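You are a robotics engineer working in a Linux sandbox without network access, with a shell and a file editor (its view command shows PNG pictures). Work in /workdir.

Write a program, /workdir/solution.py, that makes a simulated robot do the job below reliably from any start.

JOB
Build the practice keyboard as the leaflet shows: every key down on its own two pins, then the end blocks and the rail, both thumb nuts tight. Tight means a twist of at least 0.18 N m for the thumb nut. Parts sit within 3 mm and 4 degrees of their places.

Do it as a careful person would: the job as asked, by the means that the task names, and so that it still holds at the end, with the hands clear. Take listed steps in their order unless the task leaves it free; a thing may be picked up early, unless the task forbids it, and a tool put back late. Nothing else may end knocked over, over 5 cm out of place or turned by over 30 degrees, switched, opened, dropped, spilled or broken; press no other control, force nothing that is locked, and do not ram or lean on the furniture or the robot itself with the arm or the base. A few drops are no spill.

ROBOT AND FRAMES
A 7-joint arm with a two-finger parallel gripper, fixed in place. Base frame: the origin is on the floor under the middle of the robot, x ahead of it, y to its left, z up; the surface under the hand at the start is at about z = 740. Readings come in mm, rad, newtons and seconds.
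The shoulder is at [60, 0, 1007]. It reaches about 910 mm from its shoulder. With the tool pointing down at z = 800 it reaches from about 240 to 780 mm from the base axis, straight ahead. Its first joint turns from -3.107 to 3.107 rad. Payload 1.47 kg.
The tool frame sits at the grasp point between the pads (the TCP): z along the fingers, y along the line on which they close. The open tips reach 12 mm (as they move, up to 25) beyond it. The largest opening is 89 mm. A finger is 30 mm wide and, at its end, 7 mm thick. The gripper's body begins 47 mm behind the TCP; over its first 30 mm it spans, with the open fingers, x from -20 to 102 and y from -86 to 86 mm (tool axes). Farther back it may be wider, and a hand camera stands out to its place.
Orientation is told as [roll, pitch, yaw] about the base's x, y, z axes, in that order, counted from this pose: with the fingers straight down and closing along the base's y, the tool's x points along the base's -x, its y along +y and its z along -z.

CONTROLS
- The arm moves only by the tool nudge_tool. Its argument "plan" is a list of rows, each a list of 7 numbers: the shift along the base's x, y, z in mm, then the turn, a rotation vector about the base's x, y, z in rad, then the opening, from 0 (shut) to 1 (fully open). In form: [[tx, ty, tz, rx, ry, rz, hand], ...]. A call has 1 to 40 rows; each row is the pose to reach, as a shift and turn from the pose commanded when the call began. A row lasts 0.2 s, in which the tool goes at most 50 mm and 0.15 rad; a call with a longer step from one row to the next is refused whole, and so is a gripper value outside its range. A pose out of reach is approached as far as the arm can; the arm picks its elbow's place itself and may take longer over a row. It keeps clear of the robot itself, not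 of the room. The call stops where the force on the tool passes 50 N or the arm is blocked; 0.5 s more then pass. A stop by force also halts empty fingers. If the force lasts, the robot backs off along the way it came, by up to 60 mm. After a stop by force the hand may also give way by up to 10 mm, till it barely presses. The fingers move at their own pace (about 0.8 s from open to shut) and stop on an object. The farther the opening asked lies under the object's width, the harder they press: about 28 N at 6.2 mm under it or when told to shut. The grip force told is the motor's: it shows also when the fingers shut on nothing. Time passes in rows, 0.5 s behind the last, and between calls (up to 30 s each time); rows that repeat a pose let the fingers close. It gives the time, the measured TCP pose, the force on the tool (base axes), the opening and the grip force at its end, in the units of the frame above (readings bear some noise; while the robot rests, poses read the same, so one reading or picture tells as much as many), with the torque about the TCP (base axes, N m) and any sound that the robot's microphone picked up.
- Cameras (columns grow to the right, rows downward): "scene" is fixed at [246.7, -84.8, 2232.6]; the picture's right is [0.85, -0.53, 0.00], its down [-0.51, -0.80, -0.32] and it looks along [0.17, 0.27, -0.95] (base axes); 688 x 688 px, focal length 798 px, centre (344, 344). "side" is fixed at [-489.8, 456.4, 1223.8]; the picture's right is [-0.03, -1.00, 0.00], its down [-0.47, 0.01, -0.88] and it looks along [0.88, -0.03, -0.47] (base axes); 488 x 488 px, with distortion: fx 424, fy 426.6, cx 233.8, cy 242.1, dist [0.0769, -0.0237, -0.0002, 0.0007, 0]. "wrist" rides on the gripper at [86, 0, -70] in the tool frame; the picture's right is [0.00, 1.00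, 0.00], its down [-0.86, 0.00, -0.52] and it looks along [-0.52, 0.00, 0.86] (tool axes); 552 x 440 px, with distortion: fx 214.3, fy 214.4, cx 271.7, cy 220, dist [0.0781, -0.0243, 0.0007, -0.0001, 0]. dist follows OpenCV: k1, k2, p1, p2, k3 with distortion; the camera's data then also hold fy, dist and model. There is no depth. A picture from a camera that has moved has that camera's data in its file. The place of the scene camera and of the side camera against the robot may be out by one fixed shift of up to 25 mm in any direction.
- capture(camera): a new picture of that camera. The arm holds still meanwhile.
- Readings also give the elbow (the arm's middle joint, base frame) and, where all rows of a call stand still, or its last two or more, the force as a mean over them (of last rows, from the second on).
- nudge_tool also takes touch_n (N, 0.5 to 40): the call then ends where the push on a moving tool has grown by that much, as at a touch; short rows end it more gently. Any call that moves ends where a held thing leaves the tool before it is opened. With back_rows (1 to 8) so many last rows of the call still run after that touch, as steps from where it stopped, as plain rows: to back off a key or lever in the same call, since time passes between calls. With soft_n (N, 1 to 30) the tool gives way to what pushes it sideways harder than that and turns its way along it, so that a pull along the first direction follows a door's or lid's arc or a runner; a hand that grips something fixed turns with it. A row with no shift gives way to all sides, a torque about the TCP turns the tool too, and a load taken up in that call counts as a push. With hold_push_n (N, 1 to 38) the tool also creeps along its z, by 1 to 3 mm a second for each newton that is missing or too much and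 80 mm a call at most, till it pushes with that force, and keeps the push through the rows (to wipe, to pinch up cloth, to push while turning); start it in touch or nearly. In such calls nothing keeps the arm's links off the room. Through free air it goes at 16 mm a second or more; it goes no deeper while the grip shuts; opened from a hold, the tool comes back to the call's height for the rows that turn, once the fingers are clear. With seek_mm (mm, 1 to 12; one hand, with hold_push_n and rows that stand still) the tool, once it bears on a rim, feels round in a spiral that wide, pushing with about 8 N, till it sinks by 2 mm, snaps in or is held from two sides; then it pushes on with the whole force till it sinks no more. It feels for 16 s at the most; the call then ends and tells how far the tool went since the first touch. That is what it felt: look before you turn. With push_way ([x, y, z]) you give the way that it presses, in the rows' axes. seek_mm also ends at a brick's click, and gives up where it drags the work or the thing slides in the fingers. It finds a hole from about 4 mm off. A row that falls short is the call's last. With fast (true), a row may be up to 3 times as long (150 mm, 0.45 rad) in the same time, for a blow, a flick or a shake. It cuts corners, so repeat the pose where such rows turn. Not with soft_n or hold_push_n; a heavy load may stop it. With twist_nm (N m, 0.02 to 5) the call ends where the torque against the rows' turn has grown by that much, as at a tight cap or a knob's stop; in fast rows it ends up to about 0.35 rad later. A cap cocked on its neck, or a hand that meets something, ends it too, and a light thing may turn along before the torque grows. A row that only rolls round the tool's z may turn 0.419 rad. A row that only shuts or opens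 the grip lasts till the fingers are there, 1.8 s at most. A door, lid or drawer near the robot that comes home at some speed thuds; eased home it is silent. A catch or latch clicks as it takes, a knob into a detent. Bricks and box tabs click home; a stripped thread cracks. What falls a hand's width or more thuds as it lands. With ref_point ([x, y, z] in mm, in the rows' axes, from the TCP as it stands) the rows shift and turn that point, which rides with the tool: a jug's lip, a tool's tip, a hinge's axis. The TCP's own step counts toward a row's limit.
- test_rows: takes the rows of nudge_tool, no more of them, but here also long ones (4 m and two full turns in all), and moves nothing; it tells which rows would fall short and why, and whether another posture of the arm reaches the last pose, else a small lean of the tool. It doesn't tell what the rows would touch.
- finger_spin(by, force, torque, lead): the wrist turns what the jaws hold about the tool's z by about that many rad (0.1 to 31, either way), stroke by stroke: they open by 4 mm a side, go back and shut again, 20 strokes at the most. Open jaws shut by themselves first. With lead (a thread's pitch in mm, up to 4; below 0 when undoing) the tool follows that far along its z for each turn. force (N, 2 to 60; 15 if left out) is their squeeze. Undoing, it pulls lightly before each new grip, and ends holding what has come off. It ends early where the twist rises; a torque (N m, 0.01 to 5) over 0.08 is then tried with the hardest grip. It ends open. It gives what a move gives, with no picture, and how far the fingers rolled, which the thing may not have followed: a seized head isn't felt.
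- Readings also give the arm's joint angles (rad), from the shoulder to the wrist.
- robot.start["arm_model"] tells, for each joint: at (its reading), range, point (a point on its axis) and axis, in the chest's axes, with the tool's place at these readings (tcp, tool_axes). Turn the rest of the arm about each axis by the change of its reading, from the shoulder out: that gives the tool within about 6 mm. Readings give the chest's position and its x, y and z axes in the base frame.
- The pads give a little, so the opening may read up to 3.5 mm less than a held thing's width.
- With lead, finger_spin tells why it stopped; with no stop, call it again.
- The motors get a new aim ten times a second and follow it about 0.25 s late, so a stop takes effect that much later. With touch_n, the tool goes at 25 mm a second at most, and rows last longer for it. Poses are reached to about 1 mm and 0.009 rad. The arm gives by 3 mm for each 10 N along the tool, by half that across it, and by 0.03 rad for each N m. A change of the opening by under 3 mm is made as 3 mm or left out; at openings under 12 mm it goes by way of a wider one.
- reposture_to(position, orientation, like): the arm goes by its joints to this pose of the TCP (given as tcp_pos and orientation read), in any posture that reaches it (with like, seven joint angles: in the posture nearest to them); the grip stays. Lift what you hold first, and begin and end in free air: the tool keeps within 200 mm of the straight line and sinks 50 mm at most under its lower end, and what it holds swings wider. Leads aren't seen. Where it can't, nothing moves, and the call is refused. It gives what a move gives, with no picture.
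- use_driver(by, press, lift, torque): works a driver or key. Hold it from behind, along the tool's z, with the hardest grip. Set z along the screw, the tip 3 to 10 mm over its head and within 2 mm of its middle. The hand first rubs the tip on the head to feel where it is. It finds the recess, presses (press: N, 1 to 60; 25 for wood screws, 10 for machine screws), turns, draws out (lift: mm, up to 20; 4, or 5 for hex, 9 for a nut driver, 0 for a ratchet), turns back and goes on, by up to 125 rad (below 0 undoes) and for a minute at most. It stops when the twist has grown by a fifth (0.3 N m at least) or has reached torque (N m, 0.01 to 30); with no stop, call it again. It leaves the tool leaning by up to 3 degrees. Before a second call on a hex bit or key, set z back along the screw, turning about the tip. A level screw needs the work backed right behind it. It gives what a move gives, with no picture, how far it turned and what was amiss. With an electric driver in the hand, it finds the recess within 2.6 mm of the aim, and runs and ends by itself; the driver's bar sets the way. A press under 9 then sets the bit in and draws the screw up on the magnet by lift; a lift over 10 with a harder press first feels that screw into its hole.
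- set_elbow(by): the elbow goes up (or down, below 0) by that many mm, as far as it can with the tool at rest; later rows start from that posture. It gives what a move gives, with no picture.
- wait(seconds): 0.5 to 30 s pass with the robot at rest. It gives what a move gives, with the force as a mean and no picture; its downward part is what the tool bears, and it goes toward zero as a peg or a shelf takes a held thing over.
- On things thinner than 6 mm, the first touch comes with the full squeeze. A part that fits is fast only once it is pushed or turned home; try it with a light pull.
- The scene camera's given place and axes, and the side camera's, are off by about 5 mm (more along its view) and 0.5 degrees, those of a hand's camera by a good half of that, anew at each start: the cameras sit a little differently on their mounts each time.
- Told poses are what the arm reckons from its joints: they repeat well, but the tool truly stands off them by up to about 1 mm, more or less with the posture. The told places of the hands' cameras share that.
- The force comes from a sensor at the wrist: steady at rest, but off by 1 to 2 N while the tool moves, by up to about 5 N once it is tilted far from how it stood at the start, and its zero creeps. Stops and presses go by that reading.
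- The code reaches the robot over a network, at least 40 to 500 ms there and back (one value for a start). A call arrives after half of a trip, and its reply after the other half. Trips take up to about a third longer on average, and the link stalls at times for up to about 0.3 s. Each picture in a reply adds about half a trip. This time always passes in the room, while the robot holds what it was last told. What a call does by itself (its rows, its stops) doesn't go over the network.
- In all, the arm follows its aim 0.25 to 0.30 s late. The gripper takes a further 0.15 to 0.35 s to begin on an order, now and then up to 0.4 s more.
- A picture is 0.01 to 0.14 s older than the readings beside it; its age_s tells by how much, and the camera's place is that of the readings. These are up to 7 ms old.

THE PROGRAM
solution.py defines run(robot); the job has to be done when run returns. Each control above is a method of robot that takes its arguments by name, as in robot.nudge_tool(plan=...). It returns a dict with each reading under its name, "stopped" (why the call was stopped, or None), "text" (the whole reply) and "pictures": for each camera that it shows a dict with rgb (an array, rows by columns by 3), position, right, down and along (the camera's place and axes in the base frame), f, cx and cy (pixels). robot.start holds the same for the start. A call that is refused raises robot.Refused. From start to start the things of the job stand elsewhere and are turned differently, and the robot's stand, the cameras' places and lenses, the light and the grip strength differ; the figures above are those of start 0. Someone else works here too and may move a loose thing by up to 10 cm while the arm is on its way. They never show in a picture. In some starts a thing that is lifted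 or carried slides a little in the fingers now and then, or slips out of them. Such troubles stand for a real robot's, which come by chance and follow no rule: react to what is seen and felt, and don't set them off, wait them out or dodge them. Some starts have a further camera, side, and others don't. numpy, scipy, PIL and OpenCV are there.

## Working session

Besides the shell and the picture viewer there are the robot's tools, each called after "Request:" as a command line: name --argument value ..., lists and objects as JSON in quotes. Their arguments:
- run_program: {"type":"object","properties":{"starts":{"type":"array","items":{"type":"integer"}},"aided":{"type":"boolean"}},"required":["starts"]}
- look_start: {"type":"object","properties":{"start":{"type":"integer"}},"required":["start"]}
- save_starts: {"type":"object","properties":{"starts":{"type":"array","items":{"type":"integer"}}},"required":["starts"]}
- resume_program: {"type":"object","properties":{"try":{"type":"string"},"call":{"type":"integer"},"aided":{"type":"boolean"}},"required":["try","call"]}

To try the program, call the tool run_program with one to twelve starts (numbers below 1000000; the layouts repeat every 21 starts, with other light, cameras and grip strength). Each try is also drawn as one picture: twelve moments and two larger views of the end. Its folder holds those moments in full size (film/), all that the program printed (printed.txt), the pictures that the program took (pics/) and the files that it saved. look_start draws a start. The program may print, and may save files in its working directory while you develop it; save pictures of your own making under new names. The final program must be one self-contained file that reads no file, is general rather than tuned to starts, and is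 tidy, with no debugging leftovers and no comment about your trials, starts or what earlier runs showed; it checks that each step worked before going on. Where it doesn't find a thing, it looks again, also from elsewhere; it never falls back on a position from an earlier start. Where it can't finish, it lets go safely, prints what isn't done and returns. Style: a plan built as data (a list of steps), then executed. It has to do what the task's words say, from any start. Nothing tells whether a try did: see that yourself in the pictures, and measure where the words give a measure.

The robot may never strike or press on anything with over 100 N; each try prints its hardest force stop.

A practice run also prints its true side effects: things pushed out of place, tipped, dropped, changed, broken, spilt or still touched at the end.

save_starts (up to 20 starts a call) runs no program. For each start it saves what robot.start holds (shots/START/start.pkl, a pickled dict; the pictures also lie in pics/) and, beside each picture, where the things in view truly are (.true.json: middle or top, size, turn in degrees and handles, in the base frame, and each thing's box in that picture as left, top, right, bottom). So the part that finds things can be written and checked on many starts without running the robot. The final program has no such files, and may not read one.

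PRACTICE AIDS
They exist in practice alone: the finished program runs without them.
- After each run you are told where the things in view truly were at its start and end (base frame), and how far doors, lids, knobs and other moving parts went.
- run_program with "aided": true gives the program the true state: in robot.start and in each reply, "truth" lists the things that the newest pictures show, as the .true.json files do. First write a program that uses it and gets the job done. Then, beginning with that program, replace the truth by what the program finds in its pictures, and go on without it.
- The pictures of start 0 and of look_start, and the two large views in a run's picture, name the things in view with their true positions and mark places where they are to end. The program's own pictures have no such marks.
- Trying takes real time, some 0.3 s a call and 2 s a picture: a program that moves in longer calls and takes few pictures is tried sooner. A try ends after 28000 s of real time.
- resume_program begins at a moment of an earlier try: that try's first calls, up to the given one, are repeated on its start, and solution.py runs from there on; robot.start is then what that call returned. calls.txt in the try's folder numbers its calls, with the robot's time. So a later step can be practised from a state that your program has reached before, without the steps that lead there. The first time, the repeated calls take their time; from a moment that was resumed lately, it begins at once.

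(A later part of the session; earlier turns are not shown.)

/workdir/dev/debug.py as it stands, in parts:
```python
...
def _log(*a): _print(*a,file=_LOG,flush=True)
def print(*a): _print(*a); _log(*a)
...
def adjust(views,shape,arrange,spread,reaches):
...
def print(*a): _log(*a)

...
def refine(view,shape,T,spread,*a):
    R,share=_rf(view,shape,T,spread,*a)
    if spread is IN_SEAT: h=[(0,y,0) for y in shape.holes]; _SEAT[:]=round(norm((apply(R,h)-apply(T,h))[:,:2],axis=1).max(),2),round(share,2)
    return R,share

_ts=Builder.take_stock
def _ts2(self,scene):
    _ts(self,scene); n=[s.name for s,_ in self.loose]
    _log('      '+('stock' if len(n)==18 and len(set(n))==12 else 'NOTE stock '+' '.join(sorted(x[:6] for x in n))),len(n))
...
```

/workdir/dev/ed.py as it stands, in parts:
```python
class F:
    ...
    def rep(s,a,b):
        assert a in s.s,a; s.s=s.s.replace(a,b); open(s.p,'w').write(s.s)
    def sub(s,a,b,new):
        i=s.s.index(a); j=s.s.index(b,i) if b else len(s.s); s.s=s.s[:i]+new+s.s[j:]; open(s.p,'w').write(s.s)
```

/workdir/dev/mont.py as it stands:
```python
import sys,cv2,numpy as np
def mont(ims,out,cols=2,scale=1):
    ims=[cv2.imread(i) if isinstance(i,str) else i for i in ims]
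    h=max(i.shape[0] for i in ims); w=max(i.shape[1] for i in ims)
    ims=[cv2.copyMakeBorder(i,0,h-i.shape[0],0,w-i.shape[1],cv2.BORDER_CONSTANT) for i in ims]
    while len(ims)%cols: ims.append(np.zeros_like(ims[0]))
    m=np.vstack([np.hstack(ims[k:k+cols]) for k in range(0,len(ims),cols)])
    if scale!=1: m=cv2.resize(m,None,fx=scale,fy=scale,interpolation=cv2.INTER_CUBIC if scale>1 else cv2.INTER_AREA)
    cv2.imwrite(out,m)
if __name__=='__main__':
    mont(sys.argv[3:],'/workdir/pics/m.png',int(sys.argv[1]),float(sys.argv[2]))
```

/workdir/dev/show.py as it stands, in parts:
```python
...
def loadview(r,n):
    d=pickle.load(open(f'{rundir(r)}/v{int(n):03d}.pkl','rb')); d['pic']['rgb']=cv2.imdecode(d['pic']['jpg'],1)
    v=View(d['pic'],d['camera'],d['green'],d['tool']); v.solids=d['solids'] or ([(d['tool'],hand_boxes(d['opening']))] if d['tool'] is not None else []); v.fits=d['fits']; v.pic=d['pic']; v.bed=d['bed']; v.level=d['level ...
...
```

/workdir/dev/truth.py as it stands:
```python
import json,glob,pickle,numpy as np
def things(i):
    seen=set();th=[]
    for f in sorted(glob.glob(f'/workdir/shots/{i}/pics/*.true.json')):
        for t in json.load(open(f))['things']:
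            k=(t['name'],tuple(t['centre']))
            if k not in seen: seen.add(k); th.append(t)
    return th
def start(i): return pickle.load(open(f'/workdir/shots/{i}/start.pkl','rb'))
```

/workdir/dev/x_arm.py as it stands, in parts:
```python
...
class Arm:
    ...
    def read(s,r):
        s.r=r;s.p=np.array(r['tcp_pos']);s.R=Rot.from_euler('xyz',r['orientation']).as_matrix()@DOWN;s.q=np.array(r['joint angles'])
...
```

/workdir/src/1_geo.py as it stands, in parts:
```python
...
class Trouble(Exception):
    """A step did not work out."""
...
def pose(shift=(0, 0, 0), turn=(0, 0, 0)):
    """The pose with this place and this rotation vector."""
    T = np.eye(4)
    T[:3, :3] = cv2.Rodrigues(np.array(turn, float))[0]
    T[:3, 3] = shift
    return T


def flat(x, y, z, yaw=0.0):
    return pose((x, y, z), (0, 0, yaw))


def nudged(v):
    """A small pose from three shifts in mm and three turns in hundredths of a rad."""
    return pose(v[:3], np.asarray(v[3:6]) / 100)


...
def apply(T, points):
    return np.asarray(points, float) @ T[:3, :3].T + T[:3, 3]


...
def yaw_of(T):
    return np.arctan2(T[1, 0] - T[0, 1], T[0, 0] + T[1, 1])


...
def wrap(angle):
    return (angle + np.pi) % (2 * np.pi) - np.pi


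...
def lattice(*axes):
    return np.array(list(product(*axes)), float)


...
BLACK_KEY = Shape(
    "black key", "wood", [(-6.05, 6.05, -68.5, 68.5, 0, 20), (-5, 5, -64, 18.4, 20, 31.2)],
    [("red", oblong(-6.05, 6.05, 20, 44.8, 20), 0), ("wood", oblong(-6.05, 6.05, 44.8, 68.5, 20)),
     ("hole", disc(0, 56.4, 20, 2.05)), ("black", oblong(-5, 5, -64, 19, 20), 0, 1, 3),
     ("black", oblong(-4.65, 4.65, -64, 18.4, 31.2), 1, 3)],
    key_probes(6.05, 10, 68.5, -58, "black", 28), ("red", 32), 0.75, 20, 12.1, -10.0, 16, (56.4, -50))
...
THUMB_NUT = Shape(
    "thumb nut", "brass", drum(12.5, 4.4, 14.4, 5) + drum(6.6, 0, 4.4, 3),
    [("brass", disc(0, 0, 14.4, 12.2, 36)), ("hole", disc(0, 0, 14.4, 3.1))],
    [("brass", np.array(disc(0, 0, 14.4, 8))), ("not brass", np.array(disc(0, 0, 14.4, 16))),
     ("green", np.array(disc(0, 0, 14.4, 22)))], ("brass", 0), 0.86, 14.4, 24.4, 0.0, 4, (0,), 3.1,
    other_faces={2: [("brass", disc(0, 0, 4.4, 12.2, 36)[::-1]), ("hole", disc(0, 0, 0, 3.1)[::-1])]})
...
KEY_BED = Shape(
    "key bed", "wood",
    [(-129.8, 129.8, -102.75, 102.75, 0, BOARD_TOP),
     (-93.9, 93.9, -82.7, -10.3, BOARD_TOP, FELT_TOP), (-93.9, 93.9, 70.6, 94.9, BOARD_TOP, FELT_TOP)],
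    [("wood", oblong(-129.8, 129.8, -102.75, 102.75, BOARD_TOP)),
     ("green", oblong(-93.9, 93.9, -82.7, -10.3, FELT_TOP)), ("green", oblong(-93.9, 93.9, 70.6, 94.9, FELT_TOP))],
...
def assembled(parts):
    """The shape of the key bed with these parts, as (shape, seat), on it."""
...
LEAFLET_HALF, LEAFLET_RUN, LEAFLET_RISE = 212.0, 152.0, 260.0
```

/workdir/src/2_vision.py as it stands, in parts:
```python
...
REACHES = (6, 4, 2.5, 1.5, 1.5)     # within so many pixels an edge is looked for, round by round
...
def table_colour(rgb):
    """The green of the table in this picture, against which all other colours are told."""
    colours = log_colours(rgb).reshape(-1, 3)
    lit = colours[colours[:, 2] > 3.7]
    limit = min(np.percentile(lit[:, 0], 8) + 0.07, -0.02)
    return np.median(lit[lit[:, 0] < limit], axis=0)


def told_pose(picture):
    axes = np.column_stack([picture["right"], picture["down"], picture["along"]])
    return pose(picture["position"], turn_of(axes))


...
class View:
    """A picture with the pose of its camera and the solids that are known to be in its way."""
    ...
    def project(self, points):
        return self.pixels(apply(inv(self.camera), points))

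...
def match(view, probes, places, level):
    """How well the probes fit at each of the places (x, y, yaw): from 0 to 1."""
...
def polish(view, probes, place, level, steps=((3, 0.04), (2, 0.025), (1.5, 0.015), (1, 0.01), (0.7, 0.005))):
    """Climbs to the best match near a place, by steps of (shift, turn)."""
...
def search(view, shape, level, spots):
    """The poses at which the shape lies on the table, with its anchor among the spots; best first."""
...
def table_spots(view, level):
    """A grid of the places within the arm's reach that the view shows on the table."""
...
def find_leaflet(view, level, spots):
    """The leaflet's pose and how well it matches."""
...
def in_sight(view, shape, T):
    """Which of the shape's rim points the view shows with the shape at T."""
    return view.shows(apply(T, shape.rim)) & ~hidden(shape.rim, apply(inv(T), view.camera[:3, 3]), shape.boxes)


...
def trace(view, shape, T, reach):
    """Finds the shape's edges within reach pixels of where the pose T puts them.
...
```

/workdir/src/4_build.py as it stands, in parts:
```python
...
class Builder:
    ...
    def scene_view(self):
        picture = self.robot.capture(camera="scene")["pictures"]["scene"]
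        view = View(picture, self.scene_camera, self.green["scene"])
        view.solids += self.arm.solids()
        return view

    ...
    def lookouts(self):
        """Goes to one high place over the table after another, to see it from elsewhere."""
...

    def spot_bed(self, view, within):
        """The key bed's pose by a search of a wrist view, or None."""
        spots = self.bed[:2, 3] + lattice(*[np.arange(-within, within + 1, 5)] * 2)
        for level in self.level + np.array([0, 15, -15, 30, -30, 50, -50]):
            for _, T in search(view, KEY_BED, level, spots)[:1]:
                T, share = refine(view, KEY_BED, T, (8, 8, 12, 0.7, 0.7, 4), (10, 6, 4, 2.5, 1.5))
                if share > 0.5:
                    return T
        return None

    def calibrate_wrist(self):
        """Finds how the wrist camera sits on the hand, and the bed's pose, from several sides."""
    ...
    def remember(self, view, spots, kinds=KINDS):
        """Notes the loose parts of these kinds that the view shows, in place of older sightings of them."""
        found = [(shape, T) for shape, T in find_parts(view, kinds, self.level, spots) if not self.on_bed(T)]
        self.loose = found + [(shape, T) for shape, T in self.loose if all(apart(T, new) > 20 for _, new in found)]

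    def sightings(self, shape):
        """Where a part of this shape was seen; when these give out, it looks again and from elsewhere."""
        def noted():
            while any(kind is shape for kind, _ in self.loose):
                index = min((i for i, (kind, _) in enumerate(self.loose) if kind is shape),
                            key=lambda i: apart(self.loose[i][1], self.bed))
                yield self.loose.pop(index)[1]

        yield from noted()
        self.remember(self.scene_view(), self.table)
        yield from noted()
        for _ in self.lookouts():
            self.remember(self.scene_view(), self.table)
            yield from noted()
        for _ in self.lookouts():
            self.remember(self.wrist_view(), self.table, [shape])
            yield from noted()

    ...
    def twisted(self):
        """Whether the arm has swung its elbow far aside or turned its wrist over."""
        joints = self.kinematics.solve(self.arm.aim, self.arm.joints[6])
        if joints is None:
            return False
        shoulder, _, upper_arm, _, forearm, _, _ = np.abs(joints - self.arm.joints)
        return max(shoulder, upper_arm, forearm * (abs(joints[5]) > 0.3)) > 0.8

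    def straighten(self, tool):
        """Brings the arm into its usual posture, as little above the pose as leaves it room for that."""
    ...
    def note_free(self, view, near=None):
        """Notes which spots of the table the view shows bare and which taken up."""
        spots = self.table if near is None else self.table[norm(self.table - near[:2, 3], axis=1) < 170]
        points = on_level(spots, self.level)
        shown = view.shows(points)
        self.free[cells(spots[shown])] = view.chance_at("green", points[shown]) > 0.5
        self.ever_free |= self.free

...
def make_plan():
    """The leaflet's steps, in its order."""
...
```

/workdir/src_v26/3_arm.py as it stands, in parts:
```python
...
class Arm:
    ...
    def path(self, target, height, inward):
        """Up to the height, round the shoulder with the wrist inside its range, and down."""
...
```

```bash
cd /workdir && cat > /tmp/c3.py <<'E'
import sys; sys.path.insert(0,'/workdir/dev')
from show import *
from truth import *
from multiprocessing import Pool
def one(i):
    st=start(i); p=st['pictures']['scene']; th=things(i)
    v=View(p,told_pose(p),table_colour(p['rgb'])); tb=table_spots(v,740)
    b=next(t for t in th if t['name']=='key bed'); l=next((t for t in th if 'leaflet' in t['name']),None)
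    o=f'{i} '
    for s,T in search(v,KEY_BED,740,tb)[:1]: o+=f"bed {s:.2f} {np.round(T[:2,3]-b['centre'][:2])} {np.degrees(wrap(yaw_of(T)-np.radians(b['yaw']))):.0f}"
    s,T=find_leaflet(v,740,tb[(tb%24==8).all(1)]); c=apply(T,(0,LEAFLET_RUN/2,0))
    o+=f" | leaf {s:.2f} "+(f"{np.round(apply(inv(T),l['centre'])[:2])} {np.degrees(wrap(yaw_of(T)-np.radians(l['yaw']))):.0f}" if l else str([t['name'] for t in th if 'key' not in t['name']]))
    return o
if __name__=='__main__':
    ids=sorted(int(d.split('/')[-1]) for d in glob.glob('shots/*'))
    with Pool(4) as P: print('\n'.join(P.map(one,ids)))
E
nproc; OMP_NUM_THREADS=1 python3 /tmp/c3.py
```

```text
2
0 bed 0.99 [ -7. -10.] -0 | leaf 0.93 ['end block', 'end block']
1 bed 1.00 [ -6. -33.] -1 | leaf 0.92 ['end block', 'end block']
2 bed 1.00 [ 17. -24.] 1 | leaf 0.93 ['end block', 'end block']
3  | leaf 0.82 ['end block', 'end block']
4  | leaf 0.93 ['end block', 'end block']
5  | leaf 0.82 ['end block', 'end block']
6  | leaf 0.89 ['end block', 'end block']
7 bed 1.00 [-15. -13.] -1 | leaf 0.93 ['end block', 'end block']
8  | leaf 0.94 ['end block', 'end block']
9  | leaf 0.85 ['end block', 'end block']
10  | leaf 0.94 ['end block', 'end block']
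11 bed 1.00 [-3. 11.] -1 | leaf 0.92 ['end block', 'end block']
12  | leaf 0.84 ['end block', 'end block']
13 bed 1.00 [ -7. -14.] 0 | leaf 0.94 ['end block', 'end block']
14  | leaf 0.93 ['end block', 'end block']
15  | leaf 0.95 ['end block', 'end block']
16 bed 0.99 [ 8. 25.] -2 | leaf 0.94 ['end block', 'end block']
17  | leaf 0.93 ['end block', 'end block']
18  | leaf 0.72 ['end block', 'end block']
19 bed 1.00 [-9. 12.] -0 | leaf 0.93 ['end block', 'end block']
20  | leaf 0.80 ['end block', 'end block']
21  | leaf 0.94 ['end block', 'end block']
22  | leaf 0.93 ['end block', 'end block']
23  | leaf 0.93 ['end block', 'end block']
24 bed 1.00 [ 7. -9.] -1 | leaf 0.95 ['end block', 'end block']
25  | leaf 0.90 ['end block', 'end block']
26  | leaf 0.92 ['end block', 'end block']
27 bed 0.99 [ 6. 16.] 1 | leaf 0.94 ['end block', 'end block']
28 bed 1.01 [-19.  -2.] -0 | leaf 0.94 ['end block', 'end block']
29 bed 0.92 [-9. -8.] -4 | leaf 0.90 ['end block', 'end block']
30 bed 1.00 [ -2. -20.] 1 | leaf 0.93 ['end block', 'end block']
31 bed 0.98 [ 11. -22.] -0 | leaf 0.93 ['end block', 'end block']
32 bed 1.00 [  1. -14.] -0 | leaf 0.92 ['end block', 'end block']
33 bed 1.00 [-26.  -5.] 0 | leaf 0.93 ['end block', 'end block']
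34 bed 1.00 [-10. -19.] -1 | leaf 0.94 ['end block', 'end block']
35  | leaf 0.91 ['end block', 'end block']
36  | leaf 0.94 ['end block', 'end block']
37  | leaf 0.93 ['end block', 'end block']
38 bed 1.00 [13. -9.] -0 | leaf 0.91 ['end block', 'end block']
39 bed 1.00 [-19.   0.] 0 | leaf 0.92 ['end block', 'end block']
100  | leaf 0.92 ['end block', 'end block']
101 bed 1.00 [-15.   2.] -1 | leaf 0.93 ['end block', 'end block']
102 bed 1.00 [-13. -10.] -1 | leaf 0.94 ['end block', 'end block']
103  | leaf 0.93 ['end block', 'end block']
104  | leaf 0.83 ['end block', 'end block']
105  | leaf 0.94 ['end block', 'end block']
106 bed 0.85 [-15.  -6.] -0 | leaf 0.94 ['end block', 'end block']
107 bed 1.00 [18.  1.] -0 | leaf 0.95 ['end block', 'end block']
108 bed 1.00 [  6. -20.] -1 | leaf 0.95 ['end block', 'end block']
109  | leaf 0.89 ['end block', 'end block']
110 bed 1.00 [-15.  -9.] -1 | leaf 0.62 ['end block', 'end block']
111 bed 0.99 [-3. 18.] -0 | leaf 0.95 ['end block', 'end block']
112  | leaf 0.94 ['end block', 'end block']
113  | leaf 0.91 ['end block', 'end block']
114 bed 1.00 [ 17. -21.] -0 | leaf 0.95 ['end block', 'end block']
115 bed 1.00 [20.  3.] -1 | leaf 0.94 ['end block', 'end block']
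116 bed 0.85 [ 6. -4.] 0 | leaf 0.93 ['end block', 'end block']
117 bed 1.00 [ 4. 17.] -1 | leaf 0.93 ['end block', 'end block']
118  | leaf 0.94 ['end block', 'end block']
119 bed 0.98 [  9. -16.] -1 | leaf 0.93 ['end block', 'end block']
```

```bash
cd /workdir && cat dev/ed.py && cat > /tmp/c4.py <<'E'
import sys; sys.path.insert(0,'/workdir/dev')
from truth import *
ids=sorted(int(d.split('/')[-1]) for d in glob.glob('shots/*'))
print(' '.join(f"{i}:{start(i)['tcp_pos'][2]-740:.0f}/{np.hypot(*start(i)['tcp_pos'][:2]):.0f}" for i in ids))
print([t['foot_top_z'][0] for i in ids for t in things(i) if t['name']=='key bed'])
E
python3 /tmp/c4.py; grep -n "def survey" src/4_build.py
```

```text
class F:
    def __init__(s,n): import glob; s.p=glob.glob(f'/workdir/src/{n}_*.py')[0]; s.s=open(s.p).read()
    def rep(s,a,b):
        assert a in s.s,a; s.s=s.s.replace(a,b); open(s.p,'w').write(s.s)
    def sub(s,a,b,new):
        i=s.s.index(a); j=s.s.index(b,i) if b else len(s.s); s.s=s.s[:i]+new+s.s[j:]; open(s.p,'w').write(s.s)
0:309/408 1:326/463 2:333/389 3:297/534 4:310/495 5:268/463 6:248/527 7:279/492 8:289/463 9:291/524 10:278/427 11:298/534 12:313/534 13:306/463 14:273/463 15:255/476 16:352/463 17:260/493 18:272/463 19:326/379 20:342/518 21:310/463 22:325/426 23:266/504 24:308/498 25:264/529 26:292/487 27:341/391 28:274/510 29:282/463 30:312/486 31:357/409 32:291/487 33:336/385 34:311/460 35:289/463 36:342/374 37:338/391 38:355/454 39:262/376 100:253/463 101:262/534 102:317/391 103:357/410 104:288/534 105:344/391 106:286/463 107:279/463 108:260/360 109:344/525 110:321/464 111:281/486 112:278/463 113:273/448 114:357/369 115:266/463 116:299/392 117:262/400 118:276/463 119:284/522
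[740.0, 740.0, 740.0, 740.0, 740.0, 740.0, 740.0, 740.0, 740.0, 740.0, 740.0, 740.0, 740.0, 740.0, 740.0, 740.0, 740.0, 740.0, 740.0, 740.0, 740.0, 740.0, 740.0, 740.0, 740.0, 740.0, 740.0, 740.0, 740.0, 740.0, 740.0, 740.0, 740.0, 740.0, 740.0, 740.0, 740.0, 740.0, 740.0, 740.0, 740.0, 740.0, 740.0, 740.0, 740.0, 740.0, 740.0, 740.0, 740.0, 740.0, 740.0, 740.0, 740.0, 740.0, 740.0, 740.0, 740.0, 740.0, 740.0, 740.0]
167:    def survey(self):
```

```bash
cd /workdir && python3 - <<'E'
import sys; sys.path.insert(0,'dev')
from ed import F
f=F(4)
f.sub('''    def survey(self):''','''    def spot_bed(self, view, within):''','''    def scene_views(self):
        """The scene camera's view as the arm stands, and then with the arm in other places."""
        yield self.scene_view()
        for _ in self.lookouts():
            yield self.scene_view()

    def survey(self):
        """Finds the leaflet and the key bed, calibrates both cameras on the bed, and takes stock."""
        self.table = table_spots(self.scene_view(), self.level)
        self.spot_leaflet()
        beds = []
        for scene in self.scene_views():
            beds += search(scene, KEY_BED, self.level, self.table)[:1]
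            if beds and beds[-1][0] > 0.95:
                break
        if not beds:
            raise Trouble("the key bed is not to be seen")
        self.bed = max(beds, key=lambda hit: hit[0])[1]
        if self.twisted():
            self.straighten(self.arm.aim)
        self.calibrate_wrist()
        self.calibrate_scene()
        self.table = table_spots(self.scene_view(), self.level)
        self.spot_leaflet()
        self.take_stock()

    def spot_leaflet(self):
        """Notes where the leaflet stands, with the arm moved aside if it hides some of it."""
        best = 0.75
        for scene in self.scene_views():
            score, leaflet = find_leaflet(scene, self.level, self.table[(self.table % 24 == 8).all(1)])
            if score > best:
                best, self.leaflet = score, leaflet
            if best > 0.88:
                return

    def take_stock(self):
        """Notes the parts and the bare table; while parts are missing, with the arm in other places too."""
        for scene in islice(self.scene_views(), 5):
            self.remember(scene, self.table)
            self.note_free(scene)
            if len(self.loose) >= len(self.plan):
                return

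    def calibrate_scene(self):
        """Corrects the scene camera's told pose, which is off mainly by a shift, by the key bed."""
        told, best = told_pose(self.robot.start["pictures"]["scene"]), 0.6
        places = (*self.bed[:2, 3], yaw_of(self.bed)) + lattice(*[np.arange(-60, 61, 3)] * 2, [0])
        for scene in self.scene_views():
            scene.camera, scene.solids = told, []
            nearest = places[match(scene, KEY_BED.probes, places, self.level).argmax()]
            _, (x, y, _) = polish(scene, KEY_BED.probes, nearest, self.level, [(4, 0), (4, 0), (3, 0)])
            shifted = pose((self.bed[0, 3] - x, self.bed[1, 3] - y, 0)) @ told

            def arrange(x):
                scene.camera = self.bed @ nudged(x) @ inv(self.bed) @ shifted
                return self.bed

            _, _, share = adjust([scene], KEY_BED, arrange, (5, 5, 20, 0.8, 0.8, 1), REACHES)
            if share > best:
                best, self.scene_camera = share, scene.camera
            if best > 0.85:
                return

''')
f.rep('''        self.remember(self.scene_view(), self.table)
        yield from noted()
        for _ in self.lookouts():
            self.remember(self.scene_view(), self.table)
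            yield from noted()
''','''        for scene in self.scene_views():
            self.remember(scene, self.table)
            yield from noted()
''')
s=open('dev/debug.py').read()
s=s.replace("def _ts2(self,scene):\n    _ts(self,scene)","def _ts2(self):\n    _log('      NOTE leaflet',np.round(self.leaflet[:2,3]).tolist(),round(np.degrees(yaw_of(self.leaflet))),'cam',np.round(self.scene_camera[:3,3]-self.robot.start['pictures']['scene']['position']).tolist())\n    _ts(self)")
open('dev/debug.py','w').write(s)
E
cat > /tmp/c5.py <<'E'
import sys; sys.path.insert(0,'/workdir/dev')
from show import *
from truth import *
from multiprocessing import Pool
def one(i):
    st=start(i); p=st['pictures']['scene']; th=things(i)
    b=next(t for t in th if t['name']=='key bed')
    B=Builder.__new__(Builder); B.level=740; B.bed=flat(*b['centre'][:2],740,np.radians(b['yaw'])); B.robot=type('R',(),dict(start=st)); B.scene_camera=None
    v=View(p,told_pose(p),table_colour(p['rgb'])); B.scene_views=lambda:[v]
    B.calibrate_scene()
    if B.scene_camera is None: return f'{i}:-'
    v.camera=B.scene_camera; sh=refine(v,KEY_BED,B.bed,(.01,)*6,(1.5,))[1]
    e=[min(norm(T[:2,3]-t['centre'][:2]) for t in th) for _,T in search(v,BLACK_KEY,740,table_spots(v,740))]
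    return f'{i}:{sh:.2f}/{max(e):.0f}'
if __name__=='__main__':
    ids=sorted(int(d.split('/')[-1]) for d in glob.glob('shots/*'))
    with Pool(2) as P: print(' '.join(P.map(one,ids)))
E
OMP_NUM_THREADS=1 python3 /tmp/c5.py
```

```text
0:1.00/4 1:0.89/4 2:1.00/6 3:- 4:- 5:0.63/2 6:0.72/2 7:1.00/2 8:0.82/3 9:0.66/4 10:- 11:0.90/3 12:- 13:1.00/3 14:0.75/2 15:0.73/2 16:0.98/3 17:0.81/2 18:0.70/3 19:0.96/4 20:0.74/2 21:0.66/5 22:0.78/4 23:0.67/2 24:1.00/3 25:0.65/3 26:0.70/1 27:0.95/1 28:1.00/2 29:0.88/3 30:0.99/3 31:0.92/2 32:0.99/3 33:0.90/2 34:0.96/3 35:0.77/2 36:- 37:- 38:0.90/3 39:0.97/1 100:0.76/2 101:0.98/1 102:1.00/2 103:0.65/6 104:0.80/1 105:0.72/3 106:0.83/3 107:1.00/2 108:0.98/3 109:0.60/3 110:1.00/1 111:1.00/1 112:- 113:0.74/3 114:1.00/4 115:1.00/29 116:0.90/3 117:0.99/2 118:0.73/4 119:0.99/3
```

```bash
cd /workdir && cat dev/notes.sh; echo; grep -n "== step" runs/026_start25/log.txt | tail -3; awk '/== step right thumb/{f=1} f' runs/026_start25/log.txt | grep -E "reached|settle|TROUBLE|SLID|fit .*measure_(held|bed)|seat" | cut -c1-150 | head -70
```

```text
#!/bin/bash
# notes.sh RUNDIR 'step name' [N]
awk "/== step $2/{f=1} f" runs/$1/log.txt | grep -v "   fit \|travel\|   view \|reposture\|settle\|^[a-z].*: " | sed 's/^ *//; s/; the commanded pose is now the measured one//; s/NOTE //; s/TROUBLE //' | cut -c1-135 | head -${3:-25}

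946:== step rail call 598 t 1184.8 real 1067
978:== step left thumb nut call 626 t 1233.5 real 1108
1015:== step right thumb nut call 662 t 1462.1 real 1453
      fit 182 measure_held thumb nut [0.04, 0.17, -0.02, -0.0, -0.01, -0.0] 1.0
      fit 183 measure_held thumb nut [-0.04, -0.09, -0.08, 0.01, -0.01, 0.0] 0.98
      fit 183 measure_bed keyboard [0.12, -1.07, 0.78, -0.05, 0.06, -0.62] 0.68
      fit 184 measure_held thumb nut [0.05, -0.12, -0.13, 0.01, -0.04, 0.0] 0.96
      fit 184 measure_bed keyboard [-0.5, -0.08, -0.4, -0.03, 0.05, 0.06] 0.65
      settle 2 [[0.37, -0.16]]
      reached 72.4 k 0 of 64.0
      fit 185 measure_held thumb nut [-0.0, -0.25, -0.17, 0.02, -0.01, 0.0] 0.94
      fit 185 measure_bed keyboard [0.14, 0.02, -0.29, -0.03, 0.04, -0.01] 0.64
      settle 1 [[-0.04, 0.05]]
      reached 72.2 k 1 of 64.0
      fit 186 measure_held thumb nut [-0.01, -0.17, -0.16, 0.02, 0.03, 0.0] 0.94
      fit 186 measure_bed keyboard [-0.08, -0.02, -0.38, -0.02, 0.03, -0.07] 0.66
      settle 0 [[0.04, -0.28]]
      reached 72.4 k 2 of 64.0
      fit 187 measure_held thumb nut [0.01, -0.17, -0.15, 0.03, -0.01, 0.0] 0.96
      fit 187 measure_bed keyboard [-0.0, -0.06, -0.51, -0.05, 0.03, -0.01] 0.64
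      settle 1 [[-0.31, -0.15]]
      reached 72.4 k 3 of 64.0
      fit 188 measure_held thumb nut [-0.0, -0.27, -0.2, 0.03, -0.01, 0.0] 0.96
      fit 188 measure_bed keyboard [-0.39, 0.25, -0.43, -0.05, 0.07, 0.04] 0.64
      settle 3 [[0.43, -0.07]]
      reached 72.2 k 4 of 64.0
      fit 189 measure_held thumb nut [0.03, -0.16, -0.18, 0.02, -0.02, 0.0] 0.98
      fit 189 measure_bed keyboard [0.43, -0.09, -0.25, -0.04, 0.05, 0.01] 0.66
      settle 1 [[-0.25, 0.33]]
      reached 72.0 k 5 of 64.0
      fit 190 measure_held thumb nut [-0.02, -0.3, -0.23, 0.04, -0.04, 0.0] 0.98
      fit 190 measure_bed keyboard [0.01, -0.2, -0.38, -0.06, 0.03, -0.0] 0.66
      settle 3 [[0.1, -0.06]]
      reached 72.2 k 6 of 64.0
      fit 191 measure_held thumb nut [0.02, -0.21, -0.19, 0.04, -0.02, 0.0] 0.96
      fit 191 measure_bed keyboard [-0.21, 0.02, -0.53, -0.04, 0.05, -0.03] 0.63
      settle 1 [[0.28, 0.0]]
      reached 72.1 k 7 of 64.0
      fit 192 measure_held thumb nut [-0.02, -0.24, -0.2, 0.04, -0.01, 0.0] 0.96
      fit 192 measure_bed keyboard [0.35, 0.16, -0.13, -0.05, 0.04, 0.02] 0.65
      settle 1 [[-0.33, -0.07]]
      reached 71.8 k 8 of 64.0
      fit 193 measure_held thumb nut [0.01, -0.25, -0.21, 0.04, 0.02, -0.0] 0.96
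      fit 193 measure_bed keyboard [-0.51, -0.11, -0.04, -0.06, 0.04, 0.03] 0.65
      settle 1 [[-0.39, 0.09]]
      reached 71.5 k 9 of 64.0
      fit 194 measure_held thumb nut [0.03, -0.23, -0.23, 0.04, -0.0, 0.0] 0.92
      fit 194 measure_bed keyboard [0.27, 0.22, -0.22, -0.07, 0.02, -0.03] 0.67
      settle 1 [[0.17, -0.25]]
      reached 71.8 k 10 of 64.0
      fit 195 measure_held thumb nut [-0.02, -0.32, -0.23, 0.04, -0.03, 0.0] 0.98
      fit 195 measure_bed keyboard [-0.54, 0.05, -0.38, -0.05, 0.03, -0.09] 0.65
      settle 1 [[0.02, -0.01]]
      reached 72.0 k 11 of 64.0
      TROUBLE ('it does not go on to its pins',) 1566.7 call 739
      fit 197 measure_held thumb nut [0.02, -0.23, -0.23, 0.05, -0.02, 0.0] 1.0
      fit 198 measure_bed keyboard [3.83, 1.53, 3.59, 0.02, -0.03, 0.69] 0.65
      fit 204 measure_held thumb nut [0.04, 0.29, -0.13, 0.02, -0.01, 0.0] 1.0
      fit 205 measure_held thumb nut [-0.01, -0.13, -0.16, 0.03, 0.01, 0.0] 0.95
      fit 205 measure_bed keyboard [-3.64, -2.32, -2.09, 0.04, -0.05, -0.33] 0.58
      fit 205 measure_bed keyboard [-2.99, 3.17, 0.33, -0.05, 0.01, -0.5] 0.76
      fit 206 measure_held thumb nut [0.02, -0.15, -0.16, 0.03, 0.01, 0.0] 0.95
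      fit 206 measure_bed keyboard [-0.12, -0.28, -0.14, -0.07, -0.03, -0.04] 0.73
      settle 2 [[0.24, -0.09]]
      reached 64.0 k 0 of 64.0
      fit 207 measure_held thumb nut [-0.04, -0.3, -0.09, 0.02, -0.03, 0.0] 0.92
      fit 208 measure_bed keyboard [-0.32, -0.33, 1.23, -0.04, 0.13, -0.04] 0.81
   seat right thumb nut 0.45 0.83 -1.1
```

```bash
cd /workdir && awk '/== step left thumb/{f=1} f' runs/026_start25/log.txt | grep -E "fit .*measure_bed|seat|== step" | head -8; echo; awk '/== step rail/{f=1} f' runs/026_start27/log.txt | grep -E "fit .*measure_bed|seat|== step|TROUBLE" | cut -c1-110| awk 'NR<11||NR>18'; cat > /tmp/c6.py <<'E'
import sys; sys.path.insert(0,'/workdir/dev')
from show import *
def kb(n): return assembled((s.shape,s.seat) for s in make_plan()[:n])
def drawkb(v,K,T,s=1.6):
    im=cv2.resize(np.clip(255*(v.image/255)**.7,0,255).astype(np.uint8)[:,:,::-1],None,fx=s,fy=s,interpolation=cv2.INTER_CUBIC)
    vis=in_sight(v,K,T)
    for p in v.project(apply(T,K.rim[vis])): cv2.circle(im,tuple(np.round(((p+.5)*s-.5)*8).astype(int)),6,(255,0,255),-1,cv2.LINE_AA,3)
    P,uv,n,c=trace(v,K,T,1.5); e=np.abs(((v.project(apply(T,P))-uv)*n).sum(1))
    for p in v.project(apply(T,P[e<.8])): cv2.circle(im,tuple(np.round(((p+.5)*s-.5)*8).astype(int)),7,(255,255,0),-1,cv2.LINE_AA,3)
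    return im
if __name__=='__main__':
    ims=[]
    for a in sys.argv[1:]:
        r,n,k=a.split('/'); v=loadview(r,n); ims.append(drawkb(v,kb(int(k)),[f for f in v.fits if f[1]=='keyboard'][-1][2]))
    mont(ims,'/workdir/pics/m.png',2)
E
python3 /tmp/c6.py 26_25/186/17 26_25/206/17
```

```text
== step left thumb nut call 626 t 1233.5 real 1108
      fit 175 measure_bed keyboard [-0.22, -1.22, 1.18, -0.05, 0.0, 0.02] 0.81
      fit 176 measure_bed keyboard [0.33, -0.56, 0.66, -0.03, 0.01, 0.04] 0.77
      fit 177 measure_bed keyboard [-0.04, -0.07, 0.32, -0.03, -0.0, -0.01] 0.77
      fit 179 measure_bed keyboard [0.25, 0.32, 1.19, -0.07, -0.09, -0.1] 0.82
   seat left thumb nut 0.38 1.0 -1.0
== step right thumb nut call 662 t 1462.1 real 1453
      fit 183 measure_bed keyboard [0.12, -1.07, 0.78, -0.05, 0.06, -0.62] 0.68

== step rail call 500 t 1038.6 real 938
      fit 136 measure_bed keyboard [-0.64, 0.2, 0.05, 0.01, -0.08, 0.23] 0.84
      fit 137 measure_bed keyboard [-0.29, -0.46, -0.22, 0.01, -0.06, -0.02] 0.87
      fit 139 measure_bed keyboard [0.24, -0.03, 0.57, 0.09, -0.05, 0.15] 0.76
   seat rail 0.6 0.83 -0.2
== step left thumb nut call 528 t 1091.2 real 982
      fit 148 measure_bed keyboard [0.56, -0.98, 1.76, -0.0, -0.05, -0.1] 0.74
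      fit 149 measure_bed keyboard [-1.05, -0.23, 0.52, -0.01, -0.04, -0.11] 0.73
      fit 150 measure_bed keyboard [-0.03, -0.12, 0.7, -0.03, -0.04, 0.13] 0.73
      fit 151 measure_bed keyboard [0.19, 0.09, 0.48, -0.03, -0.04, 0.02] 0.74
      fit 160 measure_bed keyboard [-0.81, -0.2, 0.56, -0.02, -0.04, -0.0] 0.74
      TROUBLE ('it does not go on to its pins',) 1259.3 call 625
      fit 163 measure_bed keyboard [0.1, -0.95, 0.25, -0.0, 0.02, -0.51] 0.71
      fit 170 measure_bed keyboard [0.09, 1.17, 0.85, -0.0, -0.06, 0.46] 0.73
      fit 171 measure_bed keyboard [-0.02, -0.33, 0.23, -0.0, -0.05, 0.09] 0.75
      fit 173 measure_bed keyboard [0.38, 0.4, 0.83, -0.05, -0.08, 0.27] 0.73
   seat left thumb nut 0.35 1.0 -0.6
== step right thumb nut call 674 t 1536.8 real 1555
      fit 177 measure_bed keyboard [-0.67, 1.37, -1.33, -0.09, 0.05, -0.86] 0.7
      fit 178 measure_bed keyboard [0.58, -0.06, -0.95, -0.05, -0.0, 0.19] 0.74
      fit 180 measure_bed keyboard [-0.17, -0.35, -0.04, -0.15, 0.01, -0.78] 0.73
   seat right thumb nut 1.33 0.96 0.2
```

View /workdir/pics/m.png

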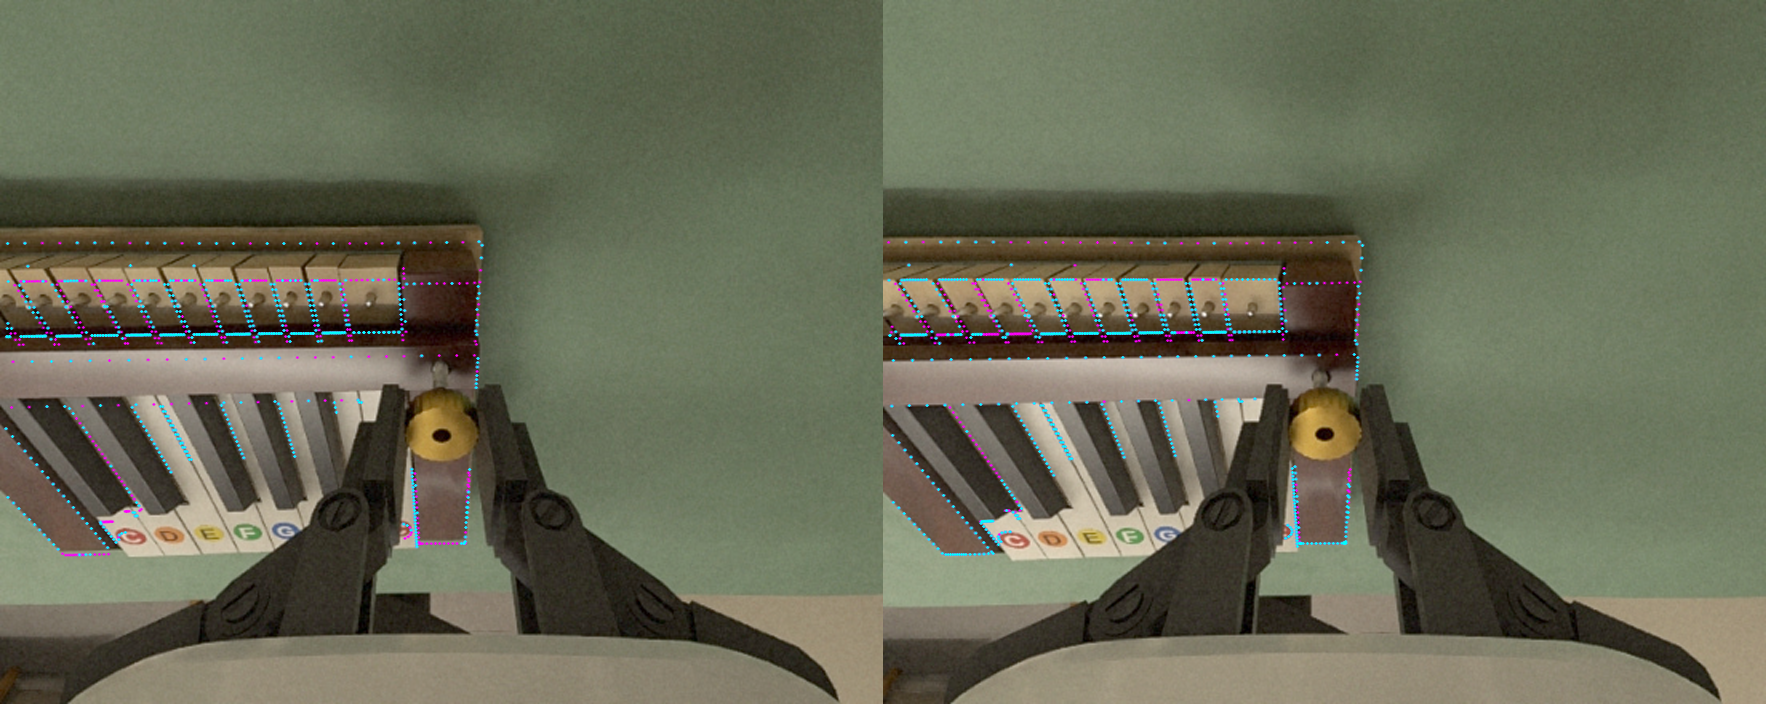

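```bash
cd /workdir && python3 /tmp/c6.py 26_27/150/16 26_27/171/16; awk '/== step left thumb/{f=1} f' runs/026_start27/log.txt | grep -E "reached|measure_held" | cut -c1-90 | sed -n '1,12p;24,34p'
```

```text
      fit 142 measure_held thumb nut [-0.07, 0.27, -0.12, 0.01, -0.09, 0.0] 0.83
      fit 142 measure_held thumb nut [-0.57, 0.15, -1.32, 1.4, -0.14, -0.0] 0.86
      fit 142 measure_held thumb nut [-2.31, -0.88, 3.21, 1.4, -0.29, -0.0] 0.86
      fit 144 measure_held thumb nut [0.08, -0.03, -0.07, 0.0, -0.05, -0.0] 0.74
      fit 144 measure_held thumb nut [-0.3, -0.22, -1.07, 1.42, -0.1, -0.0] 0.8
      fit 144 measure_held thumb nut [-1.97, -1.21, 3.54, 1.84, -0.22, -0.0] 0.8
      fit 147 measure_held thumb nut [-0.21, -0.67, 0.15, -0.03, -0.06, -0.0] 1.0
      fit 148 measure_held thumb nut [0.07, -0.07, -0.06, -0.0, -0.02, 0.0] 0.81
      fit 148 measure_held thumb nut [-0.0, -1.57, -1.3, -1.92, -0.05, 0.0] 0.79
      fit 148 measure_held thumb nut [-0.01, -3.56, 2.01, -4.37, -0.03, 0.0] 0.88
      fit 149 measure_held thumb nut [-0.12, -0.1, -0.12, 0.01, 0.0, 0.0] 0.77
      fit 149 measure_held thumb nut [-0.12, -1.7, -1.49, -1.46, -0.02, 0.0] 0.85
      reached 67.7 k 5 of 64.0
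      fit 155 measure_held thumb nut [-0.01, 0.09, 0.11, -0.03, 0.02, -0.0] 0.85
      reached 67.7 k 6 of 64.0
      fit 156 measure_held thumb nut [-0.01, 0.12, 0.07, -0.03, 0.02, 0.0] 0.92
      reached 67.9 k 7 of 64.0
      fit 157 measure_held thumb nut [0.02, 0.0, 0.08, -0.02, 0.01, 0.0] 0.85
      reached 68.1 k 8 of 64.0
      fit 158 measure_held thumb nut [-0.03, 0.11, 0.07, -0.03, 0.04, 0.0] 0.9
      reached 67.1 k 9 of 64.0
      fit 159 measure_held thumb nut [0.06, 0.06, 0.1, -0.03, 0.01, 0.0] 0.96
      reached 67.3 k 10 of 64.0
```

View /workdir/pics/m.png

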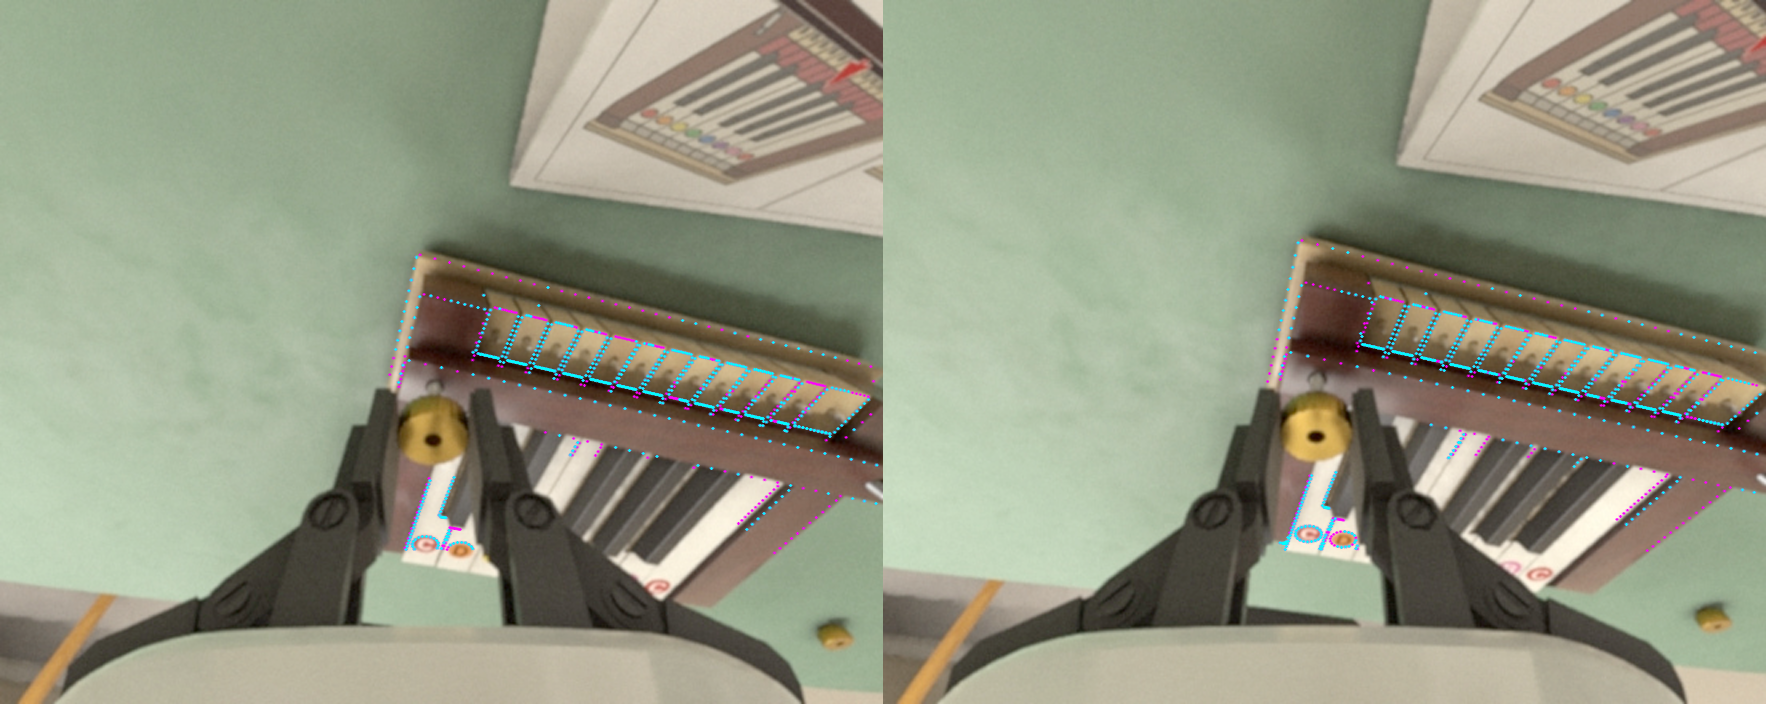

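```bash
cd /workdir && awk '/== step left thumb/{f=1} f' runs/026_start27/log.txt | grep -vE "name_white|travel" | cut -c1-150 | sed -n '1,52p'; cat > /tmp/c7.py <<'E'
import sys; sys.path.insert(0,'/workdir/dev')
from show import *
ims=[]
for a in sys.argv[1:]:
    r,n=a.split('/'); v=loadview(r,n); c=v.project(apply(v.tool,[(0,0,15)]))[0].astype(int)
    im=cv2.resize(v.image[c[1]-45:c[1]+35,c[0]-40:c[0]+40].astype(np.uint8)[...,::-1],None,fx=5,fy=5,interpolation=cv2.INTER_CUBIC)
    f=[f for f in v.fits if f[0]=='measure_held']
    if f:
        for p in v.project(apply(f[0][2],THUMB_NUT.rim)): cv2.circle(im,tuple(np.round(((p-(c[0]-40,c[1]-45)+.5)*5-.5)).astype(int)),1,(255,255,0),-1)
    cv2.putText(im,a,(4,18),0,.6,(255,255,255),2); ims.append(im)
mont(ims,'/workdir/pics/m.png',4)
E
python3 /tmp/c7.py 26_27/142 26_27/147 26_27/148 26_27/149 26_27/150 26_27/155 26_27/160 26_27/171
```

```text
== step left thumb nut call 528 t 1091.2 real 982
    view 140 examine t 1097.6 call 530
      fit 140 measure_loose thumb nut [-0.3, -0.01, 0.04, -0.0, 0.0, -0.0] 1.0
    view 141 take t 1103.4 call 533
      fit 141 take thumb nut [-0.2, 0.47, -0.62, 0.0, -0.0, -0.0] 1.0
    view 142 held_view t 1113.8 call 539
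      fit 142 measure_held thumb nut [-0.07, 0.27, -0.12, 0.01, -0.09, 0.0] 0.83
      fit 142 measure_held thumb nut [-0.57, 0.15, -1.32, 1.4, -0.14, -0.0] 0.86
      fit 142 measure_held thumb nut [-2.31, -0.88, 3.21, 1.4, -0.29, -0.0] 0.86
    view 143 put_down t 1113.8 call 540
    view 144 held_view t 1119.3 call 542
      fit 144 measure_held thumb nut [0.08, -0.03, -0.07, 0.0, -0.05, -0.0] 0.74
      fit 144 measure_held thumb nut [-0.3, -0.22, -1.07, 1.42, -0.1, -0.0] 0.8
      fit 144 measure_held thumb nut [-1.97, -1.21, 3.54, 1.84, -0.22, -0.0] 0.8
      ! 1130.3 call 545 ['feel_to', 'put_down'] stopped in row 21: touch [] [328.9 622.2 771.7] [-1.1, 0.0, 0.9] 24.1
    view 145 examine t 1137.8 call 549
      fit 145 measure_loose thumb nut [0.19, -1.07, -0.5, 0.01, 0.01, 0.0] 1.0
    view 146 take t 1143.8 call 552
      fit 146 take thumb nut [-0.41, 0.38, 0.18, -0.04, -0.0, 0.0] 1.0
    view 147 held_view t 1153.4 call 558
      fit 147 measure_held thumb nut [-0.21, -0.67, 0.15, -0.03, -0.06, -0.0] 1.0
    view 148 held_view t 1155.9 call 560
      fit 148 measure_held thumb nut [0.07, -0.07, -0.06, -0.0, -0.02, 0.0] 0.81
      fit 148 measure_held thumb nut [-0.0, -1.57, -1.3, -1.92, -0.05, 0.0] 0.79
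      fit 148 measure_held thumb nut [-0.01, -3.56, 2.01, -4.37, -0.03, 0.0] 0.88
      fit 148 measure_bed keyboard [0.56, -0.98, 1.76, -0.0, -0.05, -0.1] 0.74
    view 149 held_view t 1158.0 call 562
      fit 149 measure_held thumb nut [-0.12, -0.1, -0.12, 0.01, 0.0, 0.0] 0.77
      fit 149 measure_held thumb nut [-0.12, -1.7, -1.49, -1.46, -0.02, 0.0] 0.85
      fit 149 measure_held thumb nut [-0.12, -3.8, 1.74, -4.11, 0.04, -0.0] 0.9
      SLID [-0.1, -3.8, -3.3] [-0.041, 0.0, -0.0] opening 25.9 view 149
      fit 149 measure_bed keyboard [-1.05, -0.23, 0.52, -0.01, -0.04, -0.11] 0.73
      settle 1 [[-0.19, -0.2]]
      ! 1163.4 call 564 ['feel_to', 'lower'] stopped in row 11: touch [] [378.3 560.4 841. ] [-1.1, 0.0, 1.1] 25.9
      reached 68.1 k 0 of 64.0
    view 150 held_view t 1165.9 call 567
      fit 150 measure_held thumb nut [0.0, 0.03, 0.03, -0.01, 0.02, 0.0] 0.9
      fit 150 measure_bed keyboard [-0.03, -0.12, 0.7, -0.03, -0.04, 0.13] 0.73
      settle 0 [[-0.1, 0.33]]
      ! 1169.7 call 568 ['feel_to', 'lower'] stopped in row 11: touch [] [378.3 560.7 841. ] [-1.0, 0.1, 1.1] 25.9
      reached 67.9 k 1 of 64.0
    view 151 held_view t 1172.7 call 571
      fit 151 measure_held thumb nut [-0.02, 0.11, 0.05, -0.02, 0.04, 0.0] 0.88
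      fit 151 measure_bed keyboard [0.19, 0.09, 0.48, -0.03, -0.04, 0.02] 0.74
      settle 3 [[-0.17, -0.08]]
      ! 1180.7 call 575 ['feel_to', 'lower'] stopped in row 11: touch [] [377.5 560.6 840.9] [-1.1, -0.3, 1.0] 25.9
      reached 68.0 k 2 of 64.0
    view 152 held_view t 1183.2 call 578
      fit 152 measure_held thumb nut [-0.04, -0.01, 0.06, -0.02, 0.06, 0.0] 0.88
      fit 152 measure_bed keyboard [0.28, -0.25, 0.63, -0.03, -0.04, -0.1] 0.75
      settle 1 [[-0.08, 0.25]]
      ! 1188.6 call 580 ['feel_to', 'lower'] stopped in row 11: touch [] [378.9 560.3 841. ] [-1.1, -0.2, 1.0] 25.9
```

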